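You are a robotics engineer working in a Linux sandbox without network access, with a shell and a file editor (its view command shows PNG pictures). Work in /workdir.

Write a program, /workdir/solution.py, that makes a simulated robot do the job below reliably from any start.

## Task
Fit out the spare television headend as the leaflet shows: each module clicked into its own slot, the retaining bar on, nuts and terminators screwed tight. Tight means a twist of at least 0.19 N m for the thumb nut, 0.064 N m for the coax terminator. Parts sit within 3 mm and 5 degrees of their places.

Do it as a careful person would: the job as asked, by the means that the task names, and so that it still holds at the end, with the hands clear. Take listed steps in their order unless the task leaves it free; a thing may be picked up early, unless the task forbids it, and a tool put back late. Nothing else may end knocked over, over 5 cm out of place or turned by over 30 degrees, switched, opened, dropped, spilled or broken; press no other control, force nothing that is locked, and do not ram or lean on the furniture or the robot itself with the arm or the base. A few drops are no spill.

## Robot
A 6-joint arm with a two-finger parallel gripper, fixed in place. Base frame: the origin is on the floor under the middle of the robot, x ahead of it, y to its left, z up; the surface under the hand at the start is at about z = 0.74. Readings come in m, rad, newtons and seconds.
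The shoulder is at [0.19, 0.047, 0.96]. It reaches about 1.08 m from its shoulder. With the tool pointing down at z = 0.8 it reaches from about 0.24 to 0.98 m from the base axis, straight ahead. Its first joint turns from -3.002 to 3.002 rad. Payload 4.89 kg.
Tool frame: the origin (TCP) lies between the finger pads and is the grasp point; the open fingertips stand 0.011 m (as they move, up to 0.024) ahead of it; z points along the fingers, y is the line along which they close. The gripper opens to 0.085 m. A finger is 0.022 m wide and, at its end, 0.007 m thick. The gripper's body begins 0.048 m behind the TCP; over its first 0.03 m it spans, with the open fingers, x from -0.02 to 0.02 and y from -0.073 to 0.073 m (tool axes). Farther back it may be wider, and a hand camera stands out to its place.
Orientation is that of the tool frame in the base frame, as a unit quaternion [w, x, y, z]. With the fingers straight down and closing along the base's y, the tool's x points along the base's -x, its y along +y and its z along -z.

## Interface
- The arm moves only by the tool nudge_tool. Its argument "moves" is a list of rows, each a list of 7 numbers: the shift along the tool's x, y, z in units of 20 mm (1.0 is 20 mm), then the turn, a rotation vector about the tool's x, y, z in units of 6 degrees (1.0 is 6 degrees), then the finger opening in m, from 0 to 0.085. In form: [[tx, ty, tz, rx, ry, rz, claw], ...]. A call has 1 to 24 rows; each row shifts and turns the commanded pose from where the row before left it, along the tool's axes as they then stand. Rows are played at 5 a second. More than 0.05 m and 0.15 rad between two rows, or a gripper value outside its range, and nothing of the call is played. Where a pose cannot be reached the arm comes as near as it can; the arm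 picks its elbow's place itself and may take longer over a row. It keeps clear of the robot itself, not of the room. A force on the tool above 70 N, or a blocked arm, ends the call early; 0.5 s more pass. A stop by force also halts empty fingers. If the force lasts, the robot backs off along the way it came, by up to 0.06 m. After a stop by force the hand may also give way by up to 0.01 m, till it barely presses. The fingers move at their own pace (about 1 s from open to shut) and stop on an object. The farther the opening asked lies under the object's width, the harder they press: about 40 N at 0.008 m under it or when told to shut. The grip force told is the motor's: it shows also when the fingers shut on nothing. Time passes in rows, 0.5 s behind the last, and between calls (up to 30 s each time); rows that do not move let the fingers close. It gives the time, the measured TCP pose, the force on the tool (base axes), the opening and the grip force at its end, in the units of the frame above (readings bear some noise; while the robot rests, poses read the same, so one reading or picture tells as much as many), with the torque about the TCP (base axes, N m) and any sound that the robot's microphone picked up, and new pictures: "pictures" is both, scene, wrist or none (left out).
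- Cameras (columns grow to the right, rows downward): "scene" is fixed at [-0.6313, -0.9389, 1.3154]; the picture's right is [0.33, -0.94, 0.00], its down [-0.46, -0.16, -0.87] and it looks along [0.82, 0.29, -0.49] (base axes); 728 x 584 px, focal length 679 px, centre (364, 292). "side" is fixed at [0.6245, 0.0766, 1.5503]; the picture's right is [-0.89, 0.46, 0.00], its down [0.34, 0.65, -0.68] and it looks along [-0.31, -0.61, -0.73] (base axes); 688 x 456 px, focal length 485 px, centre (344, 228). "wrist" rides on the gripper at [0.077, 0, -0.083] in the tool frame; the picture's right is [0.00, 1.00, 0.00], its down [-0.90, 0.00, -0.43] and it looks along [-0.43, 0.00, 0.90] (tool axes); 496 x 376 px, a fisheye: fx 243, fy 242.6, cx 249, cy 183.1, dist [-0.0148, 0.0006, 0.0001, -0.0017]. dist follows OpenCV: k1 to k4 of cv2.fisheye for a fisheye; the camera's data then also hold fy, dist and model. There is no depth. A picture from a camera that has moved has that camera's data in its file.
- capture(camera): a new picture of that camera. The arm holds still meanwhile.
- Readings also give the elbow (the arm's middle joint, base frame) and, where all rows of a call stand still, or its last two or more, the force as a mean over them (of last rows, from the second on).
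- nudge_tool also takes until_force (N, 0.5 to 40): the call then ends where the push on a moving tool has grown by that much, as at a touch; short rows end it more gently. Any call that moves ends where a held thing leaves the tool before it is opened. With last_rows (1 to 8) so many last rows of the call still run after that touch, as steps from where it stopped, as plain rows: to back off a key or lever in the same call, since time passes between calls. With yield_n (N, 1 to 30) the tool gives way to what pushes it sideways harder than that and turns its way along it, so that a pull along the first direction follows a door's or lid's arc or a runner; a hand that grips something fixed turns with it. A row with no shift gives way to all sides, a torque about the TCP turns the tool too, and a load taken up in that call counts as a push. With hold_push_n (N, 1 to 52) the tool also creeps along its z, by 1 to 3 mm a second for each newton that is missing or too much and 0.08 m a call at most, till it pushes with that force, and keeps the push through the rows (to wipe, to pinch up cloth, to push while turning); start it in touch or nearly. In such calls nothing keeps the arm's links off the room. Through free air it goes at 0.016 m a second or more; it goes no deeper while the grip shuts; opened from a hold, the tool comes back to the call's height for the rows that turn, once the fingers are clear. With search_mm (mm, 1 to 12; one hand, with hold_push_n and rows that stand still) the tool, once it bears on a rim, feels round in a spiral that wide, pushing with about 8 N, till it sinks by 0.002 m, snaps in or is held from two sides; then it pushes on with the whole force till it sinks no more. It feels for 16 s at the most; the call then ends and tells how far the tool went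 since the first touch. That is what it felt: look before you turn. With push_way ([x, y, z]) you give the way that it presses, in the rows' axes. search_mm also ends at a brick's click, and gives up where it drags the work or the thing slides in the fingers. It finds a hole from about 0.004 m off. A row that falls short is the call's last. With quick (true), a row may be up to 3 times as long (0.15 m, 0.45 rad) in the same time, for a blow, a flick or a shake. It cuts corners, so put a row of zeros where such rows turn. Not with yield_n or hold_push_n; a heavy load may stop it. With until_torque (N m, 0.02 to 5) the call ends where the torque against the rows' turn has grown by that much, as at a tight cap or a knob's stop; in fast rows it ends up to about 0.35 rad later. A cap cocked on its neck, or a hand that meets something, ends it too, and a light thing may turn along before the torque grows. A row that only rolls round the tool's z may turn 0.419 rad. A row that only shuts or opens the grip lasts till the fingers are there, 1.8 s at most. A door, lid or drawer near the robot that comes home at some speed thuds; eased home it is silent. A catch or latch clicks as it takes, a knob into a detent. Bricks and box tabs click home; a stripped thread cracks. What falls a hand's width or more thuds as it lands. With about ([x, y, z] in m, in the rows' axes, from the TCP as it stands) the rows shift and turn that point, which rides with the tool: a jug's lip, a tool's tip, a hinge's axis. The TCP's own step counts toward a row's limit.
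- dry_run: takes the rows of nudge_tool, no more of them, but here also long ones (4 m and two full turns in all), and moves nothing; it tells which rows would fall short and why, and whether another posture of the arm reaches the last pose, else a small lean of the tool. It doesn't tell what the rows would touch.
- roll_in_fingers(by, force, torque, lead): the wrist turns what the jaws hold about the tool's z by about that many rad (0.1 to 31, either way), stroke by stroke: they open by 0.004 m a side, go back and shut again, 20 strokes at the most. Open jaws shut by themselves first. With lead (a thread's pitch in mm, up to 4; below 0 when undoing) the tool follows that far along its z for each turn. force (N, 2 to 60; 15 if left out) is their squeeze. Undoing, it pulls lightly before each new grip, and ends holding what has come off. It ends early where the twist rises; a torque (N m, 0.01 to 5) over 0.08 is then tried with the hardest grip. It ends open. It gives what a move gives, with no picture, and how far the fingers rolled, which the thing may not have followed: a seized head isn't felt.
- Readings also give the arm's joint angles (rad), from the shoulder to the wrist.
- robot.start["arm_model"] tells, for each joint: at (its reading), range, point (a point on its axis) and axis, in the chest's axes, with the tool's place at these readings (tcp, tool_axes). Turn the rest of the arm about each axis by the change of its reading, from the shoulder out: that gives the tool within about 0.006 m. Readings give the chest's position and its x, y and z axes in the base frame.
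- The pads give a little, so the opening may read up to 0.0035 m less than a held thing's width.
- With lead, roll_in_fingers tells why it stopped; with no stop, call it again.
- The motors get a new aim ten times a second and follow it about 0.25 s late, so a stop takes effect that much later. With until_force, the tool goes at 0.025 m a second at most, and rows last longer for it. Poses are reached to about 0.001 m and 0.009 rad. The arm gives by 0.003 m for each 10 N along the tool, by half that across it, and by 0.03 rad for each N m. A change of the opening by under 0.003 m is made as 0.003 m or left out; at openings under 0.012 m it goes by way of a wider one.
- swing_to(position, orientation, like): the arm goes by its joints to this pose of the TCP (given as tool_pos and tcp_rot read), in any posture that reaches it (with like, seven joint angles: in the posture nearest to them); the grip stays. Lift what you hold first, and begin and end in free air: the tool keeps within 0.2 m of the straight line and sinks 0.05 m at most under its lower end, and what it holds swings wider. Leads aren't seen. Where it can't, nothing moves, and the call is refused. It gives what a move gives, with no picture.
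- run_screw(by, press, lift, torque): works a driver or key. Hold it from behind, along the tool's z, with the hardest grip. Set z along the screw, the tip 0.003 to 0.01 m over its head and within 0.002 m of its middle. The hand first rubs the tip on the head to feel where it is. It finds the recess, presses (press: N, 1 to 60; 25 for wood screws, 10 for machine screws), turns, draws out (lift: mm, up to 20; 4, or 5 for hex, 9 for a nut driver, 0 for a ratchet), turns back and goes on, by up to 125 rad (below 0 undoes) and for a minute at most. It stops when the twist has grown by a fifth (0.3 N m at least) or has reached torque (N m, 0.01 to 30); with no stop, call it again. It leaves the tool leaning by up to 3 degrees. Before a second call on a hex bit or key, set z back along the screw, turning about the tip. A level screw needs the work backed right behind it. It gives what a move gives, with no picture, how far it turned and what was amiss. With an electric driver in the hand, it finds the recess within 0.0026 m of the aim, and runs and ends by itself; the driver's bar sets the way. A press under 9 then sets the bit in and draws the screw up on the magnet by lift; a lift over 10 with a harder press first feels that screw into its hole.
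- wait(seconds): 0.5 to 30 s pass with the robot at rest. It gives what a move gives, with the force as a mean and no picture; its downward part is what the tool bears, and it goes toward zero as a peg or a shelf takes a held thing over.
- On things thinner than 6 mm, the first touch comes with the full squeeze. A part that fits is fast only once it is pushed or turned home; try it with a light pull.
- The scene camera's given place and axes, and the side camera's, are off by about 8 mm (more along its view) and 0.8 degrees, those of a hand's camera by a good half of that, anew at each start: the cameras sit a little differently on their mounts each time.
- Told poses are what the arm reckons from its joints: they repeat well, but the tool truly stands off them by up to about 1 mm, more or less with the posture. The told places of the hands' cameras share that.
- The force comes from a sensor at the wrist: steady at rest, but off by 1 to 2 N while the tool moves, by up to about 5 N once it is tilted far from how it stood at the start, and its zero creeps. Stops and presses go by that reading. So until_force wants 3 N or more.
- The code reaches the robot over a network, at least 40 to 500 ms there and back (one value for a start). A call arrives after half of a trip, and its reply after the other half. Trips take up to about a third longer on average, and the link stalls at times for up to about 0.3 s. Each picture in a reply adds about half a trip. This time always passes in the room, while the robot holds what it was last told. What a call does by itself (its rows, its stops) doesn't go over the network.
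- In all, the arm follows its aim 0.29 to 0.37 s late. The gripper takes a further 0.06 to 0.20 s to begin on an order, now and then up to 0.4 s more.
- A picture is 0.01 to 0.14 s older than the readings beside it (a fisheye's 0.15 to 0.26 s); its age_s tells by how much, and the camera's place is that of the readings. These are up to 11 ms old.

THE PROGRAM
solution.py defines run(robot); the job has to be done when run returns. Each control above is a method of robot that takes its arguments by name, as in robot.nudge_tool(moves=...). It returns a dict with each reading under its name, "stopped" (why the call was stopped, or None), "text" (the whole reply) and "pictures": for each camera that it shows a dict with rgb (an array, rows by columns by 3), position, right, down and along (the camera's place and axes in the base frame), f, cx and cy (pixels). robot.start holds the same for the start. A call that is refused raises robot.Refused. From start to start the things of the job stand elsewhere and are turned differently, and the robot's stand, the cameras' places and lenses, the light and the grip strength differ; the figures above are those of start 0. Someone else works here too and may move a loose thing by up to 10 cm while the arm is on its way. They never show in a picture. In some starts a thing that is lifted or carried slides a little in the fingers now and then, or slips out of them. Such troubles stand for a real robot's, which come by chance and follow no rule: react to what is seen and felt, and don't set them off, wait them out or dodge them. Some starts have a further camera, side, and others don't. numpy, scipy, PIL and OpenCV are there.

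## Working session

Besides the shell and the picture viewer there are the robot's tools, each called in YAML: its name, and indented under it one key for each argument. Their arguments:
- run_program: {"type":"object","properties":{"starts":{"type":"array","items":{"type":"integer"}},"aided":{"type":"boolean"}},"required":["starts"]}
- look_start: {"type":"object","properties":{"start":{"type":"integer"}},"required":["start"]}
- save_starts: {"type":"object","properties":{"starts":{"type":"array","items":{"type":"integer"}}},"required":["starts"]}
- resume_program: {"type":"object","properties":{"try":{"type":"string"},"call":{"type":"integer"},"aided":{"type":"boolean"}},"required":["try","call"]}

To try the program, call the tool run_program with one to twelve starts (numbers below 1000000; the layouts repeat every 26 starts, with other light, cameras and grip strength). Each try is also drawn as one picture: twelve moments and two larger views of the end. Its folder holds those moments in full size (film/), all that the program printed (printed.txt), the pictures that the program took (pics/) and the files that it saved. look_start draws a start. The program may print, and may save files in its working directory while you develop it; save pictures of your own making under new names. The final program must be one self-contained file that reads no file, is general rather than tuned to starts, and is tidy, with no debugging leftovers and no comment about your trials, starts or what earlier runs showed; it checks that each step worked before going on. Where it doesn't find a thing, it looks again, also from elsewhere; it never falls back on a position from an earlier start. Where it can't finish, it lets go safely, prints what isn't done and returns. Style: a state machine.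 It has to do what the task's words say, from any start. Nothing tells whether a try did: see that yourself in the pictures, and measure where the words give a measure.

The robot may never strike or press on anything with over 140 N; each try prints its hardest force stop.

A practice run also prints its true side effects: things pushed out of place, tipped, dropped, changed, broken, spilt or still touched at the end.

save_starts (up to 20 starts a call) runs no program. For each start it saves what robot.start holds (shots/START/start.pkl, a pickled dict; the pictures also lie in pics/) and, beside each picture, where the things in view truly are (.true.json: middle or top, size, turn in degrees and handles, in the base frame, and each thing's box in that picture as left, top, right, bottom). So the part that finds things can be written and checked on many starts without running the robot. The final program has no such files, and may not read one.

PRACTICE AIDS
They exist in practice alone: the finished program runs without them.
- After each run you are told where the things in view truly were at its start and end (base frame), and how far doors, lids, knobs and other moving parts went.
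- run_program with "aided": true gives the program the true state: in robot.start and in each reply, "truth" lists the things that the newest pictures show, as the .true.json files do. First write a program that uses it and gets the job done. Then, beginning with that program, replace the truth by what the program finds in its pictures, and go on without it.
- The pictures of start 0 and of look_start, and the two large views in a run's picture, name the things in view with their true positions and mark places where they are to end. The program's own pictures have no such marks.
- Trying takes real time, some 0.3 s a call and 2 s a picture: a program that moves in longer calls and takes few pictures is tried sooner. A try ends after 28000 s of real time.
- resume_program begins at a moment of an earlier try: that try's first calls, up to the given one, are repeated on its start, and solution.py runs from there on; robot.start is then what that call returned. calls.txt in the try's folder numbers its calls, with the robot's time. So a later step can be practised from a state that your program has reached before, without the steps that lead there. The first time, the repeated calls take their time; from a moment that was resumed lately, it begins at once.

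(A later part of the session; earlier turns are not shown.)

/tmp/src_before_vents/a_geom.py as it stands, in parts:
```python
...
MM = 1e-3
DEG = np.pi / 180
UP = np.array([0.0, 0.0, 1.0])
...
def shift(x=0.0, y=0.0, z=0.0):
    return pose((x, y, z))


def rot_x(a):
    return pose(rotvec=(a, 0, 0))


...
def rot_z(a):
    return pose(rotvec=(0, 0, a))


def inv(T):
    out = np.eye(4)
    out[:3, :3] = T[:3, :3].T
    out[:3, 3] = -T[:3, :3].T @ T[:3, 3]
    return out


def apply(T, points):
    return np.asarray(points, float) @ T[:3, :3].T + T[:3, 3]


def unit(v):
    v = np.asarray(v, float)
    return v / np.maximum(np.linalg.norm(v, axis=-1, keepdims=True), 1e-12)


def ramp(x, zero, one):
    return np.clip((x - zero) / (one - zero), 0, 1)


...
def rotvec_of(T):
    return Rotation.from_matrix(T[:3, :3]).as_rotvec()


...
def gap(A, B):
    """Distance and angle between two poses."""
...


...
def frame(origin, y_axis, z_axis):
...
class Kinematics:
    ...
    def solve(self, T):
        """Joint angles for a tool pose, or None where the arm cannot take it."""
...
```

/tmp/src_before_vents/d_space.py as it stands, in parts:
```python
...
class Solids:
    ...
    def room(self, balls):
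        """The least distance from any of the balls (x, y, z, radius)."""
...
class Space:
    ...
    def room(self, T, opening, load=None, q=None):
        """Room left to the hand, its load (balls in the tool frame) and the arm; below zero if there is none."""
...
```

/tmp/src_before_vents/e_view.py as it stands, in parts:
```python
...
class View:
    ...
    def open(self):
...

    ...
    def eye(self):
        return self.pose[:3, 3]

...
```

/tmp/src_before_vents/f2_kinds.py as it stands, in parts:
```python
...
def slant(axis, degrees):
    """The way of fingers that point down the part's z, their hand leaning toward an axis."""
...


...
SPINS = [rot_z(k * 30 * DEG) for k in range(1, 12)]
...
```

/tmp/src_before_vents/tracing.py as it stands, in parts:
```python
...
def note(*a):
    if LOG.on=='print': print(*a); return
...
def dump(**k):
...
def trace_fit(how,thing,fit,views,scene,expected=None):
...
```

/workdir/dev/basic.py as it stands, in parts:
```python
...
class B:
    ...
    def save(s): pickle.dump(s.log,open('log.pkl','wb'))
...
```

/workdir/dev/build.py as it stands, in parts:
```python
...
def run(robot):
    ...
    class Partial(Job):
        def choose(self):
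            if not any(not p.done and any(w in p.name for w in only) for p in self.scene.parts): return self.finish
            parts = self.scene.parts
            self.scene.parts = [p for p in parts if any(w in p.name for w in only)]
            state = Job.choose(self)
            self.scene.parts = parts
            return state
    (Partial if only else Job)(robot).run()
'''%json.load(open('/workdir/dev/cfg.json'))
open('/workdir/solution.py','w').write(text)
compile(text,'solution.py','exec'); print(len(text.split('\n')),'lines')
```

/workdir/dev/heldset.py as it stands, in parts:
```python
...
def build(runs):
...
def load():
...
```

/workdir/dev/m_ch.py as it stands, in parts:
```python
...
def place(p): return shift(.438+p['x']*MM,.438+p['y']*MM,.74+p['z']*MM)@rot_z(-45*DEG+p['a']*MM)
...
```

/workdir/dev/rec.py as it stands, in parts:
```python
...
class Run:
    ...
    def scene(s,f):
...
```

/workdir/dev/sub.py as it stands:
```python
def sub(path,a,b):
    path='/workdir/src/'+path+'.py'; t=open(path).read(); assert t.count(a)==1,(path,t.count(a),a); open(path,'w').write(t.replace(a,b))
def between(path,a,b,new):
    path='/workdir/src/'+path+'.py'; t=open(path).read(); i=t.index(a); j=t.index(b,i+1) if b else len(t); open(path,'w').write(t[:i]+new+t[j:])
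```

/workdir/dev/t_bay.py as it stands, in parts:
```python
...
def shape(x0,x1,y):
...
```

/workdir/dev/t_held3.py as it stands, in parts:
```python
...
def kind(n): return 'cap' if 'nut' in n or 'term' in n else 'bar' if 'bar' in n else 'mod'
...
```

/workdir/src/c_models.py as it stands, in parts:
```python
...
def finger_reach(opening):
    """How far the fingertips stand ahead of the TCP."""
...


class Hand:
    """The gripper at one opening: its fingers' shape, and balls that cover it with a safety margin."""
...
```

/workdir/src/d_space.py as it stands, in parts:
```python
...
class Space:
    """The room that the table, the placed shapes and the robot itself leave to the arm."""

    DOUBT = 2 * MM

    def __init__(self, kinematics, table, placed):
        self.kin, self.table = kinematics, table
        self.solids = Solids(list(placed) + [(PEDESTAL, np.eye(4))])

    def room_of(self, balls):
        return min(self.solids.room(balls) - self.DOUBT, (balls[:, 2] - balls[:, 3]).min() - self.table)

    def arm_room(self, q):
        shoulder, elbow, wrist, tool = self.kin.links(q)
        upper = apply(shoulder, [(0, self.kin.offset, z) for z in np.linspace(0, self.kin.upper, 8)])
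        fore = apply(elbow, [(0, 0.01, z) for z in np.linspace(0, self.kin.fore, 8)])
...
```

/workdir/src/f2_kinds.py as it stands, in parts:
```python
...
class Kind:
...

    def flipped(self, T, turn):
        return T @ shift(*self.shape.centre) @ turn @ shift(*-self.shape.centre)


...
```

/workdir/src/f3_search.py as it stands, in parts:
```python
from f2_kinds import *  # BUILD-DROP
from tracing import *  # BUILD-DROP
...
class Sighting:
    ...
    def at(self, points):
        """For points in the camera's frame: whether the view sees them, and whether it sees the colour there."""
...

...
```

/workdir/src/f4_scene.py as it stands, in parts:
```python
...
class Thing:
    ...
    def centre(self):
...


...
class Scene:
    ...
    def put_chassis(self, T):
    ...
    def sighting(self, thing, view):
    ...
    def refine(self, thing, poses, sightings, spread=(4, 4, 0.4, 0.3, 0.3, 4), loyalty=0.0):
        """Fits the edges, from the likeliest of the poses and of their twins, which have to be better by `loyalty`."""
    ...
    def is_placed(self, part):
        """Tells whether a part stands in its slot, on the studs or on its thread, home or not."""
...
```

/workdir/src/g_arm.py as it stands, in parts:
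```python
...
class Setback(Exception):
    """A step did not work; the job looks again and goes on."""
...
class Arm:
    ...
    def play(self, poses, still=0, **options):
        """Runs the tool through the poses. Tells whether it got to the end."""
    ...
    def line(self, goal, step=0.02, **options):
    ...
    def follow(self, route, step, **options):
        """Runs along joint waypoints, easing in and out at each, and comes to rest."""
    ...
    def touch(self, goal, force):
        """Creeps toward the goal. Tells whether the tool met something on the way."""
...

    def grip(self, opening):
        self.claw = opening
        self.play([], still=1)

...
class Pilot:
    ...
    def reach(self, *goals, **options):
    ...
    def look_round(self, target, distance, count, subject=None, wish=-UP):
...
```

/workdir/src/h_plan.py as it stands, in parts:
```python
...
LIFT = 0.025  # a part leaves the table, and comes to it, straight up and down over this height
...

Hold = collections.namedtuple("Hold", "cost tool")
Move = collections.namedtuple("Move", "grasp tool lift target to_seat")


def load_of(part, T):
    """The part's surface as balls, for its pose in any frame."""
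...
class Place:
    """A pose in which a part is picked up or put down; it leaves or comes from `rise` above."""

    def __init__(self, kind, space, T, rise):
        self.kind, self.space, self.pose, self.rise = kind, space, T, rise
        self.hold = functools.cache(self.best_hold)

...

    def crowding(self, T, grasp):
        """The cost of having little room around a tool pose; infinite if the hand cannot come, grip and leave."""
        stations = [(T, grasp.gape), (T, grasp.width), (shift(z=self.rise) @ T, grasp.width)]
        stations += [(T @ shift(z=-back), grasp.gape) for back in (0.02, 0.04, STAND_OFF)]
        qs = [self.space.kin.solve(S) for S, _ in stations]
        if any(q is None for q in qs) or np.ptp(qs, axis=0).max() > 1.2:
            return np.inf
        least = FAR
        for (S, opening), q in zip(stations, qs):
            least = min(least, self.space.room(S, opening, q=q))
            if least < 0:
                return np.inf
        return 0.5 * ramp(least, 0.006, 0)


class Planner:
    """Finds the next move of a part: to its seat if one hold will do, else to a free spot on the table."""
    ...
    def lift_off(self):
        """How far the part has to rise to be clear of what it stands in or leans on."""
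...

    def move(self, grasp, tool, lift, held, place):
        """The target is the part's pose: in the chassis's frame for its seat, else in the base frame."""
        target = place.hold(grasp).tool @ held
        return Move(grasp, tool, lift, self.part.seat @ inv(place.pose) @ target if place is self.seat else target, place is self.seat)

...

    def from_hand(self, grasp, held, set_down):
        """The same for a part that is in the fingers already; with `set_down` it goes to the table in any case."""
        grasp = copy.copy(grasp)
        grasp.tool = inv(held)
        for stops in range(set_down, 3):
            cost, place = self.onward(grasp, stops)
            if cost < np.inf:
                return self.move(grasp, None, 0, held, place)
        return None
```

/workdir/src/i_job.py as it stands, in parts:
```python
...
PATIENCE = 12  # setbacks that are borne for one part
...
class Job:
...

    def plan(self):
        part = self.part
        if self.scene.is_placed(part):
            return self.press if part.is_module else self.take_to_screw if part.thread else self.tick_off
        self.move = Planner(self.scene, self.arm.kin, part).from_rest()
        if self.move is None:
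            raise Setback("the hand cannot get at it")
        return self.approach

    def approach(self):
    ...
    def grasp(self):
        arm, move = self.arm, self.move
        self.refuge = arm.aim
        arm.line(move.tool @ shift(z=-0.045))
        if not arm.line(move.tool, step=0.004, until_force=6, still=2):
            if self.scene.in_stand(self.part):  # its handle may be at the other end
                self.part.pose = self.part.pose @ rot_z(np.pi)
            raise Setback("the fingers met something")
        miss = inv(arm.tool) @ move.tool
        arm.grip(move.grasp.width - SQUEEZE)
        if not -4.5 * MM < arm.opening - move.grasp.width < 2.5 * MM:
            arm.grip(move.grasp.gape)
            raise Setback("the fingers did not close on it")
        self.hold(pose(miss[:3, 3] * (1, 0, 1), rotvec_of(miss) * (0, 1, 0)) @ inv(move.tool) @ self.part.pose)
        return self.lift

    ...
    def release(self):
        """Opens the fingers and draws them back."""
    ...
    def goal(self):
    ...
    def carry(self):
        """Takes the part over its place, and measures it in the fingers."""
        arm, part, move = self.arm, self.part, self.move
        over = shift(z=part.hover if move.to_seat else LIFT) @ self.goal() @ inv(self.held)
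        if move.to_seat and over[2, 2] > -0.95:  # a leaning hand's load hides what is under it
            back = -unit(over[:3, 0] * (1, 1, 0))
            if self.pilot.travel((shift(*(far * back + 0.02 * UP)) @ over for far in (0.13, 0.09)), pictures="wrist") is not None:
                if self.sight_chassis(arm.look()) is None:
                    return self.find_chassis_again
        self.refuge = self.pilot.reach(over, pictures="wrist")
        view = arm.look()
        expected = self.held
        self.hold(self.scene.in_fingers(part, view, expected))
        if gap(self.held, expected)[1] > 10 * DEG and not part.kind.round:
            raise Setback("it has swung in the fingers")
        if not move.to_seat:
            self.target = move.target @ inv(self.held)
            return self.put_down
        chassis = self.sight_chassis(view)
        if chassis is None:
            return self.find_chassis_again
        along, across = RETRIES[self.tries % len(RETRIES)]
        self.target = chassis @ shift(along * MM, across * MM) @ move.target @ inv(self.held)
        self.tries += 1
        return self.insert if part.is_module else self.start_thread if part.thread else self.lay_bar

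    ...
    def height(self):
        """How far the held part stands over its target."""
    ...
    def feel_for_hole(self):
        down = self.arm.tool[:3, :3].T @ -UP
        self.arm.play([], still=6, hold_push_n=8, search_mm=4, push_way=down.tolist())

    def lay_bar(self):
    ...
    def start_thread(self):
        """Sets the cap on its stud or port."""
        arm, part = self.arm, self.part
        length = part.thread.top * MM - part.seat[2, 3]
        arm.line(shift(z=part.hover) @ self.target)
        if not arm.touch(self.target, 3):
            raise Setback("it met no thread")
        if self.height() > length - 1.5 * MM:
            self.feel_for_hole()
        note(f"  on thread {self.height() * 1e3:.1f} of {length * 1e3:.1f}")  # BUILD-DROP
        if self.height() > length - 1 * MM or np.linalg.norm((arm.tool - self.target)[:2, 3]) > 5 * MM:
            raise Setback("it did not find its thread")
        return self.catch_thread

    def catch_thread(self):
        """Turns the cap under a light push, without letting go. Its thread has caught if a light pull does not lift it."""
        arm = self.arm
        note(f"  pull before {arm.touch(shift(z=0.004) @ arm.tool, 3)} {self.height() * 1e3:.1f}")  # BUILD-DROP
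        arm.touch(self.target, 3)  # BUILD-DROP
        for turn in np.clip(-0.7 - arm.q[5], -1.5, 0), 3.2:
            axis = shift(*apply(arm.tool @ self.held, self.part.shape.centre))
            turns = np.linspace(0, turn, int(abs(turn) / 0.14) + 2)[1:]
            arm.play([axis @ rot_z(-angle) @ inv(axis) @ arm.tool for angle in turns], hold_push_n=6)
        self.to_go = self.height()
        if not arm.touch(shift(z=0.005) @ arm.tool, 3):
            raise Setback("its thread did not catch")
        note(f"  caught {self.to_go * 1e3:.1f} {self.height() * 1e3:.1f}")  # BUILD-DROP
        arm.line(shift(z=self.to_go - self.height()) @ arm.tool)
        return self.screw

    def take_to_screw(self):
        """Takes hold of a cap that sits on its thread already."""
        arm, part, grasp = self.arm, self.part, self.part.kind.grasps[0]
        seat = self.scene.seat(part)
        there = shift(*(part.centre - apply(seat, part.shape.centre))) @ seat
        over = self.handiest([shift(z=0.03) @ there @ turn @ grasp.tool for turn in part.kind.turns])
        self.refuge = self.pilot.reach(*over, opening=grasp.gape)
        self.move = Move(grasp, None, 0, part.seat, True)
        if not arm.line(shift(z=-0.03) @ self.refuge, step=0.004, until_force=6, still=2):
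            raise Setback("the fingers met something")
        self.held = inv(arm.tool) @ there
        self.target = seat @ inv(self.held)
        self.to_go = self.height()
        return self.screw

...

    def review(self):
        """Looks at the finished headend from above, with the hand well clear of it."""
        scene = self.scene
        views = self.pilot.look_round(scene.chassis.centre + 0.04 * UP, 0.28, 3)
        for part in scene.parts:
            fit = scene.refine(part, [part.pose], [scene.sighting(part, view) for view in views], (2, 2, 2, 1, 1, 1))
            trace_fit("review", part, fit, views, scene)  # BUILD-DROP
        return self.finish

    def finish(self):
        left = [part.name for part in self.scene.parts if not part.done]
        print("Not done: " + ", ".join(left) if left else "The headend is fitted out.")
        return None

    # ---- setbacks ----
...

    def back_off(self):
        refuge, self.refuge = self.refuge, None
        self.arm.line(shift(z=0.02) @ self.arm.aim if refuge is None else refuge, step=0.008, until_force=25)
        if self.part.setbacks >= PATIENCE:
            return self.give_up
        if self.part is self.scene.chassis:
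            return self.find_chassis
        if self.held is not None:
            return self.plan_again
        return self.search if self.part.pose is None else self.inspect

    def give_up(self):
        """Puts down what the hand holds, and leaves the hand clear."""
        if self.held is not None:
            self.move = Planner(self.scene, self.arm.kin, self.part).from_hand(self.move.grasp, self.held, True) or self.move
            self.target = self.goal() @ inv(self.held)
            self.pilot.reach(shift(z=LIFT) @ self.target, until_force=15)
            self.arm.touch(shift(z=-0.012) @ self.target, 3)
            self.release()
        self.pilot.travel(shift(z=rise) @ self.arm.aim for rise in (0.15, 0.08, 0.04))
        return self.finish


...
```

```bash
cd /workdir/dev && cat > /tmp/e1.py <<'EOF'
from sub import *
between('i_job','    def catch_thread(self):','    def take_to_screw(self):','''    def catch_thread(self):
        """Turns the cap back and forth under a light push, without letting go. Its thread has caught if a light pull does not lift it."""
        arm = self.arm
        back = np.clip(-0.5 - arm.q[5], -3.2, 0)
        for turn in back, min(3.2, 2.8 - arm.q[5] - back):
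            axis = shift(*apply(arm.tool @ self.held, self.part.shape.centre))
            turns = np.linspace(0, turn, int(abs(turn) / 0.14) + 2)[1:]
            arm.play([axis @ rot_z(-angle) @ inv(axis) @ arm.tool for angle in turns], hold_push_n=6)
        self.to_go = self.height()
        if not arm.touch(shift(z=0.012) @ arm.tool, 3):
            raise Setback("its thread did not catch")
        note(f"  caught {self.to_go * 1e3:.1f} {self.height() * 1e3:.1f}")  # BUILD-DROP
        arm.line(shift(z=self.to_go - self.height()) @ arm.tool)
        return self.screw

''')
sub('i_job','''        if gap(self.held, expected)[1] > 10 * DEG and not part.kind.round:
            raise Setback("it has swung in the fingers")
''','''        if gap(self.held, expected)[1] > 10 * DEG and not part.kind.round or move.to_seat and not part.kind.fit_for_seat(self.held):
            raise Setback("it has swung in the fingers")
''')
sub('f2_kinds','''    def flipped(self, T, turn):''','''    def fit_for_seat(self, held):
        """A cap can only be screwed on if it is held on the tool's axis."""
        return not self.round or (-held[2, 2] > np.cos(7 * DEG) and np.linalg.norm(apply(held, self.shape.centre)[:2]) < 4 * MM)

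    def flipped(self, T, turn):''')
sub('h_plan','''        grasp.tool = inv(held)
''','''        grasp.tool, grasp.final = inv(held), grasp.final and self.kind.fit_for_seat(held)
''')
sub('i_job','''        if self.height() > length - 1 * MM or np''','''        if self.height() > length + 1 * MM or np''')
between('i_job','    def back_off(self):','    def give_up(self):','''    def back_off(self):
        """Draws the hand back. A part that does not come along is let go where it sticks."""
        arm, part = self.arm, self.part
        refuge, self.refuge = shift(z=0.02) @ arm.aim if self.refuge is None else self.refuge, None
        if self.held is None:
            arm.line(refuge, step=0.008, until_force=25)
        elif not arm.line(refuge, step=0.002, until_force=part.pull) and self.scene.is_placed(part, arm.tool @ self.held):
            self.release()
        if part.setbacks >= PATIENCE:
            return self.give_up
        if part is self.scene.chassis:
            return self.find_chassis
        if self.held is not None:
            return self.plan_again
        return self.search if part.pose is None else self.inspect

''')
EOF
python /tmp/e1.py; cat why.py; cat gt.py | head -30; python -c "
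import pickle;print(sorted(pickle.load(open('gt.pkl','rb'))))"; ls ../shots | tr '\n' ' '; python t_plan.py 11 22
```

```text
from h_plan import *
def why(place,g):
    out=[]
    for T in place.pose@place.kind.turns@g.tool:
        if T[2,2]>-.2: continue
        sp=place.space; r='ok'
        st=[('at',T,g.gape),('shut',T,g.width),('up',shift(z=place.rise)@T,g.width)]+[(f'b{b}',T@shift(z=-b),g.gape) for b in(.02,.04,.06)]
        qs=[]
        for n,S,o in st:
            q=sp.kin.solve(S); qs.append(q)
            if q is None: r='ik@'+n; break
            if sp.room(S,o,q=q)<0:
                B=carried(S,Hand.at(o).balls); tb=(B[:,2]-B[:,3]).min()-sp.table; so=sp.solids.room(B)-sp.DOUBT; ar=sp.arm_room(q)
                r=(f'tab{tb*1e3:.0f}' if tb<0 else f'sol{so*1e3:.0f}' if so<0 else f'arm{ar*1e3:.0f}')+'@'+n; break
        else:
            if np.ptp(qs,axis=0).max()>1.2: r='wrap'
        out.append(r)
    return '/'.join(dict.fromkeys(out))
def explain(P,source=None):
    src=Place(P.kind,P.space,P.part.pose,P.lift_off())
    print('  src ',' '.join(f'{i}:{w}' for i,g in enumerate(P.kind.grasps) if (w:=why(src,g))))
    print('  seat',' '.join(f'{i}:{w}' for i,g in enumerate(P.kind.grasps) if g.final and (w:=why(P.seat,g))))
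from data import *
cal=pickle.load(open('/workdir/dev/cal.pkl','rb'))
SH=dict(power=module_shape(44),fan=module_shape(34),filler=module_shape(22,False),card=module_shape(22),
 bar=Shape(box(319,15,14)),nut=Shape(cylinder(25,(0,17),bevel=1)),term=Shape(cylinder(15,(0,20),bevel=1)),cstand=Shape(box(180,220,(0,36))),mstand=Shape(box(131,110,(0,36))),chassis=chassis_shape())
CARDS=dict(purple=(69,55),orange=(23,55),white=(-23,55),blue=(69,-55),yellow=(-23,-55),green=(-69,-55))
def lying(c,az,up):
    z=np.array([np.cos(az),np.sin(az),0]); return frame(c,np.cross(z,UP*up),z)
def rough(s,CH):
    T=truth(s); out=[('chassis','chassis',[CH]),('mstand','mstand',[CH@shift(.2975,.07)])]
    cards=[t for t in T if t['name']=='channel card']; a=cards[0]['yaw']*DEG
    c=np.mean([t['centre'] for t in cards],0); ST=shift(*c[:2],.74)@rot_z(a)@shift(-.00767,.002)
    out.append(('cstand','cstand',[ST]))
    for n,xy in CARDS.items(): out.append((n,'card',[ST@shift(xy[0]*MM,xy[1]*MM,.0855)]))
    for t in T:
        c=np.array(t['centre']); a=t['yaw']*DEG; n=t['name']
        k={'power module':'power','fan module':'fan','blank filler':'filler'}.get(n)
        if k: out.append((k,k,[lying(c,a+f,u)@shift(0,.002,.0225 if k=='filler' else .0265) for f in(0,np.pi) for u in(1,-1)]))
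        if n=='retaining bar': out.append(('bar','bar',[shift(*c)@rot_z(a)]))
        if n=='thumb nut': out.append(('nut','nut',[shift(*c[:2],.74)]))
        if n=='coax terminator': out.append(('term','term',[lying(c,a,1)@shift(z=-.01)]))
    return out
if __name__=='__main__':
  G={}
  for s in SURV:
    cam,vs,L=load(f'011_start{s}'); CH,cam.correction=cal[s]; R=rough(s,CH); res=[]; msg=''
    for i,(n,k,Ts) in enumerate(R):
        if n=='chassis': res.append((n,k,CH)); continue
        oth=[(SH[k2],T2[0]) for j,(_,k2,T2) in enumerate(R) if j!=i]
        c=apply(Ts[0],SH[k].centre); use=sorted([v for v in vs[1:] if v.sees(c[None])[0]],key=lambda v:np.linalg.norm(v.eye-c))[:6]
        fits=[fit_edges(SH[k],T,use,oth,(2,2,1,1,1,1) if n!='filler' else (2,2,3,6,6,2),reaches=(3,2,1.5,1.2)) for T in Ts]
[0, 1, 2, 4, 5, 7, 9, 10, 11, 16, 22, 24]
0 1 10 11 12 13 14 15 16 17 18 19 2 20 21 22 23 24 25 3 4 5 6 7 8 9 11 clutter3 pow:g62g51(3s) ora:g34 blu:g34 whi:g34 gre:g34 pur:g34 yel:g34 bla:g57g51(6s) fan:g23g16(5s) ret:NONE lef:g0 rig:g0 fro:NONE rea:g14g3g0(36s)
22 clutter2 pow:NONE ora:g34 blu:g34 whi:g34 gre:g34 pur:g34 yel:g34 bla:g23g17(4s) fan:g52 ret:g10 lef:g0 rig:g0 fro:g29g3g0(30s) rea:g3g0(3s)Traceback (most recent call last):
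  File "/tmp/e1.py", line 1, in <module>
    from sub import *
ModuleNotFoundError: No module named 'sub'
```

```bash
cd /workdir && ls runs/018_start37 runs/018_start37/film | head -40; ls shots/11/pics shots/22/pics
```

```text
runs/018_start37:
calls.txt
film
film.png
log.pkl
notes.txt
pics
printed.txt
solution.py

runs/018_start37/film:
00_0s.png
01_13s.png
02_34s.png
03_53s.png
04_67s.png
05_86s.png
06_106s.png
07_156s.png
08_174s.png
09_196s.png
10_233s.png
11_248s.png
shots/11/pics:
000_scene.json
000_scene.png
000_scene.true.json
000_side.json
000_side.png
000_side.true.json
000_wrist.json
000_wrist.png
000_wrist.true.json

shots/22/pics:
000_scene.json
000_scene.png
000_scene.true.json
000_side.json
000_side.png
000_side.true.json
000_wrist.json
000_wrist.png
000_wrist.true.json
```

```bash
cd /workdir/dev && python - <<'EOF'
t=open('/tmp/e1.py').read()
t=t.replace('''        elif not arm.line(refuge, step=0.002, until_force=part.pull) and self.scene.is_placed(part, arm.tool @ self.held):
            self.release()
''','''        elif arm.touch(refuge, 4 if part.thread else 15) and self.move.to_seat and gap(arm.tool @ self.held, self.goal())[0] < part.hover:
            self.release()
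''')
exec(t)
EOF
python - <<'EOF'
from PIL import Image
ims=[Image.open(f'/workdir/shots/{s}/pics/000_{c}.png').convert('RGB') for s in (11,22) for c in ('scene','side') if __import__('os').path.exists(f'/workdir/shots/{s}/pics/000_{c}.png')]
W=Image.new('RGB',(1456,1168))
for i,im in enumerate(ims): W.paste(im,((i%2)*728,(i//2)*584))
W.save('/workdir/dev/a.png')
EOF
WHY=ret,fro,pow python t_plan.py 11 22 | cut -c1-1500
```

```text
11 power module r 0.93
  src  15:ik@at 16:ik@at 17:ik@at 18:ik@at 19:ik@at 20:ik@at 21:ik@at 22:ik@at 23:ik@at 24:ik@at 25:ik@at 26:ik@at 27:ik@at 28:ik@at 49:ik@at 50:ik@at 51:ik@at 52:ik@at 53:ik@at 54:ik@at 55:ik@at 56:ik@at 57:ik@at 58:ik@at 59:ik@at 60:tab-0@at 61:ok 62:ok
  seat 0:ok 1:ok 2:ok 3:ok 4:arm-5@at 15:ok 16:ok 17:ok 18:ok 29:ok 30:ok 31:ik@up 32:ok 33:ik@at 34:ok 35:ok 36:ok 37:ok 38:sol-16@at 49:ok 50:ok 51:ok 52:ok 63:ik@at 64:ik@at 65:ik@at 66:ik@at 67:ik@at
11 retaining bar r 0.69
  src  0:sol-6@at/sol-12@at 1:sol-6@at/sol-14@at 2:sol-7@at/sol-11@at 3:sol-6@at/sol-15@at 4:sol-11@at/sol-14@at 5:sol-6@at/sol-12@at 6:sol-7@at/sol-12@at 7:sol-8@at/sol-10@at 8:sol-8@at/sol-16@at 9:sol-12@at/sol-13@at 10:sol-7@at/sol-10@at 11:sol-7@at/sol-11@at 12:sol-8@at/sol-10@at 13:sol-10@at/sol-16@at 14:sol-13@at/sol-12@at 15:sol-9@at 16:sol-8@at/sol-10@at 17:sol-10@at/sol-8@at 18:sol-12@at/sol-14@at 19:sol-14@at/sol-12@at 20:sol-10@at/sol-7@at 21:sol-10@at/sol-8@at 22:sol-11@at/sol-7@at 23:sol-13@at/sol-12@at 24:sol-16@at/sol-10@at 25:sol-12@at/sol-6@at 26:sol-10@at/sol-8@at 27:sol-12@at/sol-7@at 28:sol-14@at/sol-12@at 29:sol-16@at/sol-8@at 30:sol-12@at/sol-6@at 31:sol-11@at/sol-7@at 32:sol-14@at/sol-6@at 33:sol-14@at/sol-11@at 34:sol-15@at/sol-6@at
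  seat 10:ok 11:ok 12:ok 13:ok 14:ok 15:ok 16:ok 17:ok 18:ok 19:ok 20:ok 21:ok 22:ok 23:ok 24:ok
11 front terminator r 1.04
  src  1:ik@at 2:ik@at 3:ik@at 4:ik@at 5:ik@at 6:ik@at 7:ik@at 8:tab-1@shut/ik@at/tab-22@at/tab-11@at 9:tab-1@shut/ik@at/tab-26@at/tab-11@at 10:tab-21@at/tab-26@at/ik@at/tab-36@at 11:tab-59@at/ik@at 13:ik@at 14:ik@at 15:ik@at 16:ik@at 17:ik@at 18:ik@at 19:ik@at 20:ik@at 21:ik@at 22:ik@at 23:tab-1@shut/ik@at/tab-22@at/tab-11@at 24:tab-1@shut/ik@at/tab-26@at/tab-11@at 25:arm-9@at/ik@at/tab-36@at/tab-11@at 26:tab-18@at/ik@at/tab-27@at 28:ik@at 29:ik@at 30:ik@at
  seat 0:ok/ik@at
11 clutter3 pow: ora: blu: whi: gre: pur: yel: bla: fan: ret:(1s) lef: rig: fro: rea:
22 power module r 0.95
  src  15:ik@at 16:ik@at 17:ik@at 18:ik@at 19:ik@at 20:ik@at 21:sol-2@at 22:sol-1@at 23:ik@at 24:ik@at 25:ik@at 26:ik@at 27:ik@at 28:ik@at 49:ik@at 50:ik@at 51:ik@at 52:ik@at 53:ik@at 54:ik@at 55:sol-2@at 56:sol-1@at 57:ik@at 58:ik@at 59:ik@at 60:ik@at 61:ik@at 62:ik@at
  seat 0:ok 1:ok 2:ok 3:ok 4:arm-2@at 15:ok 16:ok 17:ok 18:ok 29:ok 30:ok 31:ok 32:ok 33:ik@up 34:ok 35:ok 36:ok 37:ok 38:sol-0@at 49:ok 50:ok 51:ok 52:ok 63:ok 64:ok 65:ok 66:ok 67:ik@at
22 retaining bar r 0.53
  src  0:ok 1:ok 2:ok 3:ok 4:ok 5:ok 6:ok 7:ok 8:ok 9:ok 10:ok 11:ok 12:ok 13:ok 14:ok 15:ok 16:ok 17:ok 18:ok 19:ok 20:ok 21:ok 22:ok 23:ok 24:ok 25:ok 26:ok 27:ok 28:ok 29:ok 30:ok 31:ok 32:ok 33:ok 34:ok
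  seat 10:ok 11:ok 12:ok 13:ok 14:ok 15:ok 16:ok 17:ok 18:ok 19:ok 20:ok 21:ok 22:ok 23:ok 24:ok
22 front terminator r 0.66
  src  1:tab-18@at/ik@at/tab-27@at 2:arm-1@at/tab-11@at/ik@at/tab-36@at 3:tab-0@shut/tab-11@at/ik@at/tab-25@at 4:tab-0@shut/tab-10@at/tab-21@at 5:tab-0@shut/tab-10@at/tab-19@at 6:ok/tab-9@at/tab-18@at 7:ok/tab-10@at/ik@at 8:ok/tab-10@at/ik@at/tab-21@at 9:tab-0@shut/tab-11@at/ik@at/tab-25@at 10:tab-19@at/ik@at/tab-35@at/tab-25@at 11:ik@at/tab-58@at 13:ok/tab-2@at/tab-26@at/tab-5@at 14:ok/tab-1@shut/tab-25@at/tab-4@at 15:ok/tab-23@at/tab-2@at/ik@b0.02 16:tab-59@at 17:tab-21@at/tab-26@at/ik@at/tab-36@at 18:tab-0@shut/tab-11@at/ik@at/tab-25@at 19:tab-0@shut/tab-10@at/tab-21@at 20:tab-0@shut/tab-10@at/tab-19@at 21:ok/tab-9@at/tab-18@at 22:ok/tab-10@at/ik@at/tab-18@at 23:ok/tab-10@at/ik@at/tab-21@at 24:tab-0@shut/tab-11@at/ik@at/tab-25@at 25:tab-0@shut/ik@at/tab-35@at/tab-11@at 26:tab-17@at/ik@at/tab-26@at 28:ok/tab-2@at/tab-5@at/tab-26@at 29:ok/tab-1@shut/tab-4@at/tab-25@at 30:ok/tab-2@at/tab-23@at/ik@b0.02
  seat 0:ok/ik@at
22 clutter2 pow: ora: blu: whi: gre: pur: yel: bla: fan: ret:(2s) lef: rig: fro: rea:
```

View /workdir/dev/a.png

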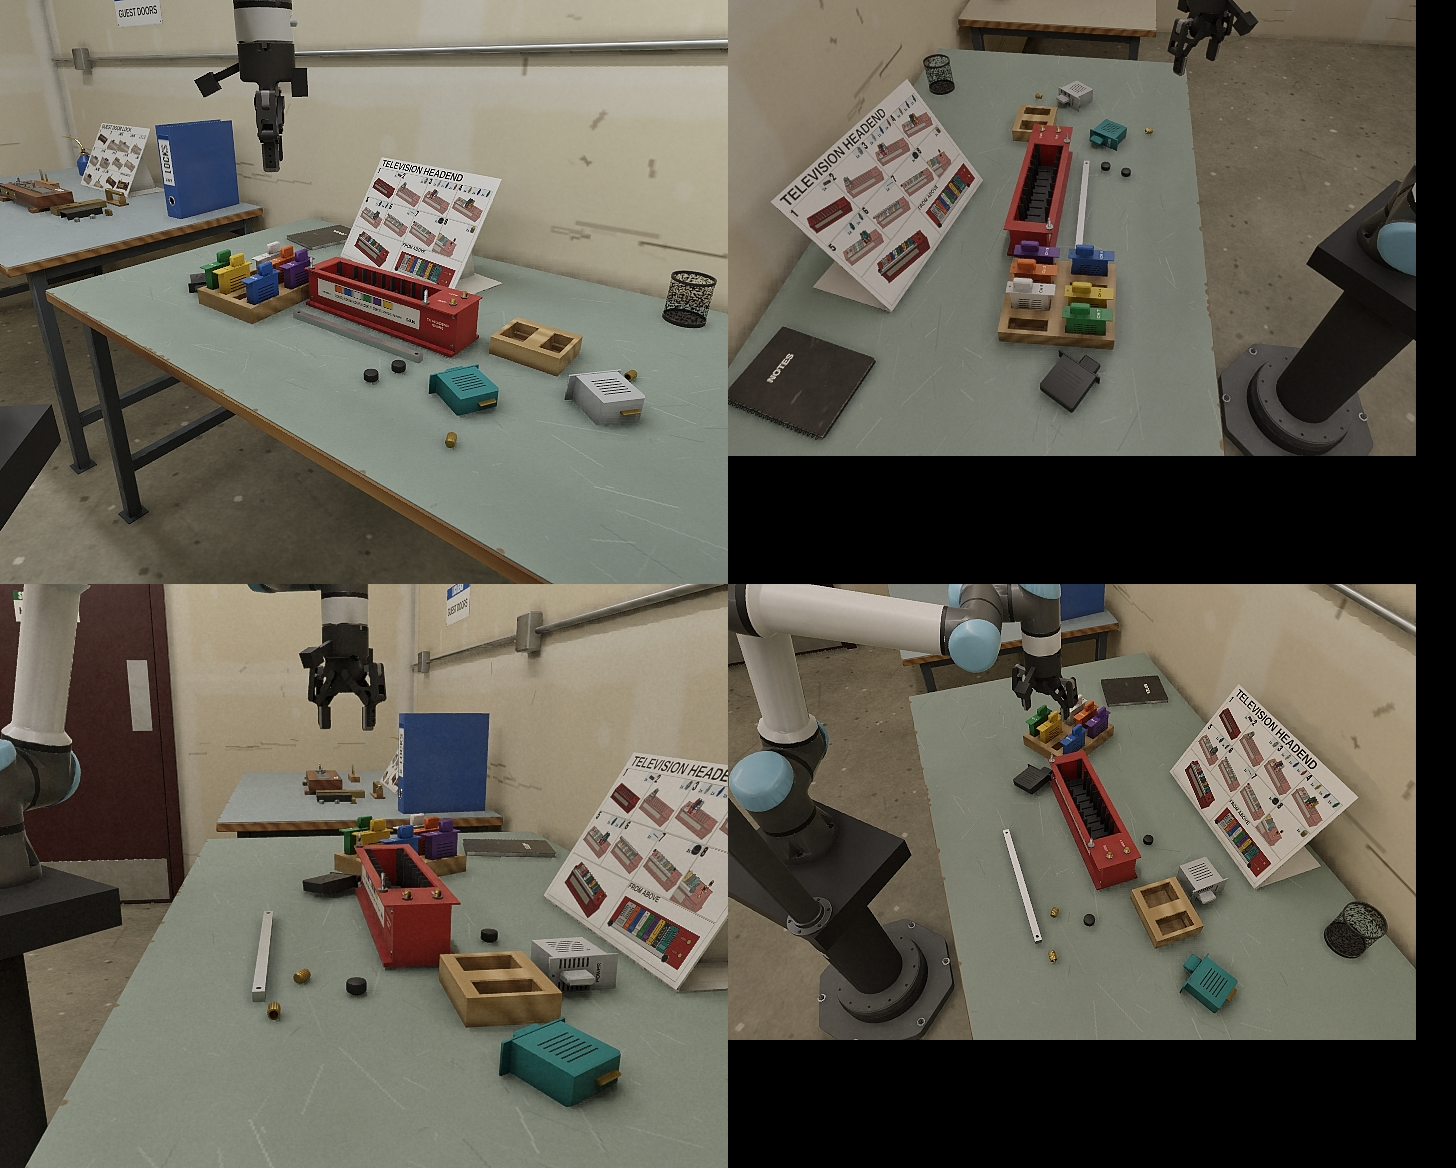

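```bash
cd /workdir/dev && cat > e2.py <<'EOF'
from sub import *
sub('d_space','''    DOUBT = 2 * MM

    def __init__(self, kinematics, table, placed):
        self.kin, self.table = kinematics, table
''','''    def __init__(self, kinematics, table, placed):
        self.kin, self.table = kinematics, table
        self.doubt = 2 * MM  # how far the shapes may stand off their measured places
''')
sub('d_space','self.DOUBT','self.doubt')
sub('h_plan','''Hold = collections.namedtuple("Hold", "cost tool")
Move = collections.namedtuple("Move", "grasp tool lift target to_seat")
''','''TIGHT_SPOT = list(itertools.product((0, 2, 4), (0, -8, 8, -15, 15)))  # mm and degrees by which a hold may be raised and cocked there

Hold = collections.namedtuple("Hold", "cost tool cock")  # the closing fingers turn the part by `cock`, in the tool's frame
Move = collections.namedtuple("Move", "grasp tool cock lift target to_seat")
''')
between('h_plan','    def __init__(self, kind, space, T, rise):','    def crowding','''    def __init__(self, kind, space, T, rise, leeway=((0, 0),)):
        self.kind, self.space, self.pose, self.rise, self.leeway = kind, space, T, rise, leeway
        self.hold = functools.cache(self.best_hold)

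    def best_hold(self, grasp):
        kin, tips, reachable = self.space.kin, shift(z=finger_reach(grasp.width)), []
        for (higher, angle), T in itertools.product(self.leeway, self.pose @ self.kind.turns @ grasp.tool):
            cock = tips @ rot_x(angle * DEG) @ inv(tips)
            T = shift(z=higher * MM) @ T @ cock
            q = kin.solve(T) if T[2, 2] < -0.2 else None
            if q is not None:
                posture = 0.4 * (1 + T[2, 2]) + 0.6 * ramp(q[2], 0.6, 0.15) + 0.15 * ramp(abs(q[5]), 0.5, 3)
                reachable.append(Hold(posture + 0.12 * higher + 0.03 * abs(angle), T, cock))
        best = Hold(np.inf, None, None)
        for hold in sorted(reachable, key=lambda hold: hold.cost):
            if hold.cost < best.cost:
                best = min(best, hold._replace(cost=hold.cost + self.crowding(hold.tool, grasp)), key=lambda hold: hold.cost)
        return best

''')
between('h_plan','    def move(self, grasp','    def from_hand','''    def move(self, grasp, hold, lift, held, place):
        """The target is the part's pose: in the chassis's frame for its seat, else in the base frame."""
        target, to_seat = place.hold(grasp).tool @ held, place is self.seat
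        return Move(grasp, hold.tool, hold.cock, lift, self.part.seat @ inv(place.pose) @ target if to_seat else target, to_seat)

    def from_rest(self):
        """The first move of a part that lies or stands somewhere; if need be, with less room than usual."""
        part, lift, tight = self.part, self.lift_off(), copy.copy(self.space)
        tight.doubt = -MM
        sources = Place(self.kind, self.space, part.pose, lift), Place(self.kind, tight, part.pose, lift, TIGHT_SPOT)
        for source, stops in itertools.product(sources, range(3)):
            cost, grasp = self.pick(source, stops)
            if cost < np.inf:
                note(f"  plan cost {cost:.2f} stops {stops} grasp {self.kind.grasps.index(grasp)} w{grasp.width * 1e3:.0f} lift {lift:.3f}" + " TIGHT" * (source is sources[1]))  # BUILD-DROP
                hold = source.hold(grasp)
                return self.move(grasp, hold, lift, hold.cock @ inv(hold.tool) @ part.pose, self.onward(grasp, stops)[1])
        return None

    def drag(self):
        """A pose of the shut fingers on top of the part, and a way to draw it to where it can be gripped; None if there is none."""
        part, space = self.part, self.space
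        top = np.r_[part.centre[:2], apply(part.pose, part.shape.corners)[:, 2].max()]
        outward, ring = unit((top - space.kin.base) * (1, 1, 0)), [turn[:3, 0] for turn in [np.eye(4), *SPINS]]
        tools = [frame(top, across, slant(-outward, lean)) @ shift(z=-finger_reach(0)) for lean in (0, 20, 40, 55, 65) for across in ring]
        tools = [shift(z=top[2] - apply(T, Hand.at(0).shape.corners)[:, 2].min()) @ T for T in tools]
        rooms = {(far, k): space.solids.room(load_of(part, shift(*(far * ring[k])) @ part.pose)) for far in (0, 0.015, 0.03, 0.045, 0.06) for k in range(12)}
        options = []
        for far, k in itertools.product((0.03, 0.06), range(12)):
            if all(room > min(rooms[0, k], 0.004) - MM for (at, way), room in rooms.items() if way == k and at <= far):
                end = Place(self.kind, space, shift(*(far * ring[k])) @ part.pose, LIFT)
                options.append((sum(np.exp(-grasp.cost - end.hold(grasp).cost) for grasp in self.kind.grasps) + rooms[far, k], far * ring[k]))
        for _, way in sorted(options, key=lambda option: -option[0]):
            for T in tools:
                if all(space.room(shift(*(share * way + rise * UP)) @ T, 0) > 0 for share in (0, 0.5, 1) for rise in (0, 0.04)):
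                    return T, way
        return None

''')
sub('h_plan','return self.move(grasp, None, 0, held, place)','return self.move(grasp, Hold(0, None, None), 0, held, place)')
sub('i_job','''        if self.move is None:
            raise Setback("the hand cannot get at it")
        return self.approach
''','''        return self.drag if self.move is None else self.approach

    def drag(self):
        """Draws a part that the hand cannot grip a little way over the table, under the tips of the shut fingers."""
        arm, found = self.arm, Planner(self.scene, self.arm.kin, self.part).drag()
        if found is not None:
            tool, way = found
            self.refuge = self.pilot.reach(shift(z=0.04) @ tool, opening=0.0)
            if arm.touch(shift(z=-0.006) @ tool, 3):
                arm.line(shift(*way) @ arm.tool, step=0.003, hold_push_n=6, push_way=arm.down())
                self.part.pose, self.refuge = shift(*way) @ self.part.pose, shift(z=0.04) @ arm.tool
        raise Setback("the hand could not get at it")
''')
sub('i_job','''rotvec_of(miss) * (0, 1, 0)) @ inv(move.tool)''','''rotvec_of(miss) * (0, 1, 0)) @ move.cock @ inv(move.tool)''')
sub('i_job','Move(grasp, None, 0, part.seat, True)','Move(grasp, None, None, 0, part.seat, True)')
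sub('i_job','''        down = self.arm.tool[:3, :3].T @ -UP
        self.arm.play([], still=6, hold_push_n=8, search_mm=4, push_way=down.tolist())
''','''        self.arm.play([], still=6, hold_push_n=8, search_mm=4, push_way=self.arm.down())
''')
sub('g_arm','''    def grip(self, opening):''','''    def down(self):
        """The way down, in the tool's axes."""
        return (-self.tool[2, :3]).tolist()

    def grip(self, opening):''')
between('i_job','    def review(self):','    def finish(self):','''    def review(self):
        """Looks at the finished headend from above, with the hand well clear of it. A part that is missing is taken up again."""
        scene = self.scene
        views = self.pilot.look_round(scene.chassis.centre + 0.04 * UP, 0.28, 3)
        scene.follow(scene.chassis, views)
        scene.put_chassis(scene.chassis.pose)
        for part in scene.parts:
            fit = scene.refine(part, [part.pose], [scene.sighting(part, view) for view in views], (2, 2, 2, 1, 1, 1), loyalty=1)
            trace_fit("review", part, fit, views, scene)  # BUILD-DROP
            if fit.merit < 0.25 and part.setbacks < PATIENCE:
                part.done, part.setbacks = False, part.setbacks + 4
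        return self.finish if all(part.done for part in scene.parts) else self.choose

''')
EOF
python e2.py; sed -i 's/sp.DOUBT/sp.doubt/' why.py; sed -i 's/from h_plan import \*/from h_plan import */' t_plan.py; python t_plan.py 11 22; grep -n "def frame" -A8 ../src/a_geom.py; grep -h "^!!" ../runs/015_*/notes.txt | sed 's/^!! [a-z ]*: //' | cut -c1-50 | sort | uniq -c | sort -rn
```

```text
11 clutter3 pow:g62g51(3s) ora:g34 blu:g34 whi:g34 gre:g34 pur:g34 yel:g34 bla:g57g51(5s) fan:g23g16(4s) ret:g10(2s) lef:g0 rig:g0 fro:g9g14g3(61s) rea:g14g3g0(38s)
22 clutter2 pow:g56g51(5s) ora:g34 blu:g34 whi:g34 gre:g34 pur:g34 yel:g34 bla:g23g17(3s) fan:g52 ret:g10 lef:g0 rig:g0 fro:g29g3g0(36s) rea:g3g0(3s)
85:def frame(origin, y_axis, z_axis):
86-    T = np.eye(4)
87-    T[:3, 2] = unit(z_axis)
88-    T[:3, 0] = unit(np.cross(y_axis, z_axis))
89-    T[:3, 1] = np.cross(T[:3, 2], T[:3, 0])
90-    T[:3, 3] = origin
91-    return T
92-
93-
     31 row 1 steps farther than a row can; nothing moved
     26 it did not go into its slot
     11 it is not where it was
      7 it did not come tight
      6 there is no clear way
      6 the hand cannot get at it
      3 the fingers did not close on it
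      1 the fingers met something
      1 the arm was stopped: stopped in row 7: the force o
      1 the arm was stopped: stopped in row 5: the force o
      1 the arm was stopped: stopped in row 3: the force o
      1 it slipped out of the fingers
      1 it did not go over the studs
      1 it did not click home
```

```bash
cd /workdir && grep -h -B4 -m1 "row 1 steps farther" runs/015_*/notes.txt | cut -c1-260 | head -12; python - <<'EOF'
import json
t=open('dev/build.py').read()
if 'def plan(self)' not in t:
    t=t.replace('''            return state
    (Partial''','''            return state
        def plan(self):
            if 'DRAG' in only and not hasattr(self.part, 'dragged'):
                self.part.dragged = True
                return self.drag
            return Job.plan(self)
    (Partial''')
open('dev/build.py','w').write(t)
json.dump({"37":["bar","nut","terminator","DRAG"],"48":["power","fan","DRAG"],"63":["bar","terminator"],"74":["power"],"36":["bar","nut"],"41":["bar","nut"]},open('dev/cfg.json','w'))
EOF
python dev/build.py dev
```

```text
   c415 t1633.8 n15 p[-79.0,-718.2,1093.4] d[-4.3,-15.5,337.2] r[2,0,1] F[-1.1,-0.7,-0.1] o0.0139 {'until_force': 3}  
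   c416 t1635.1 n1 p[-79.0,-718.2,1093.4] d[-4.3,-15.5,337.2] r[2,0,1] F[-1.1,-0.7,-0.0] o0.0326   {'heard': 'thud'}
   c417 t1637.5 n8 p[-57.0,-681.3,1134.8] d[-3.6,-15.5,336.4] r[2,0,1] F[-1.0,-1.7,-0.2] o0.0326   
> inspect front terminator t1638 w2309
!! front terminator: row 1 steps farther than a row can; nothing moved
--
> inspect front terminator t1505 w2147
   c355 t1507.4 n11 p[-42.5,-640.4,825.2] d[30.7,-0.7,6.7] r[-96,330,393] F[-0.3,0.1,0.1] o0.0385   {'out of reach, approached as far as the arm can': "row 3 (row 3: the arm would meet the robot's body; short by 0.005 m and 0.087 rad)"}
   c356 t1509.0 n1 p[-42.5,-640.4,825.2] d[15.4,-0.4,3.4] r[-48,165,197] F[-0.3,0.2,0.4] o0.0851   
   view 101
!! front terminator: row 1 steps farther than a row can; nothing moved
--
2271 lines
```

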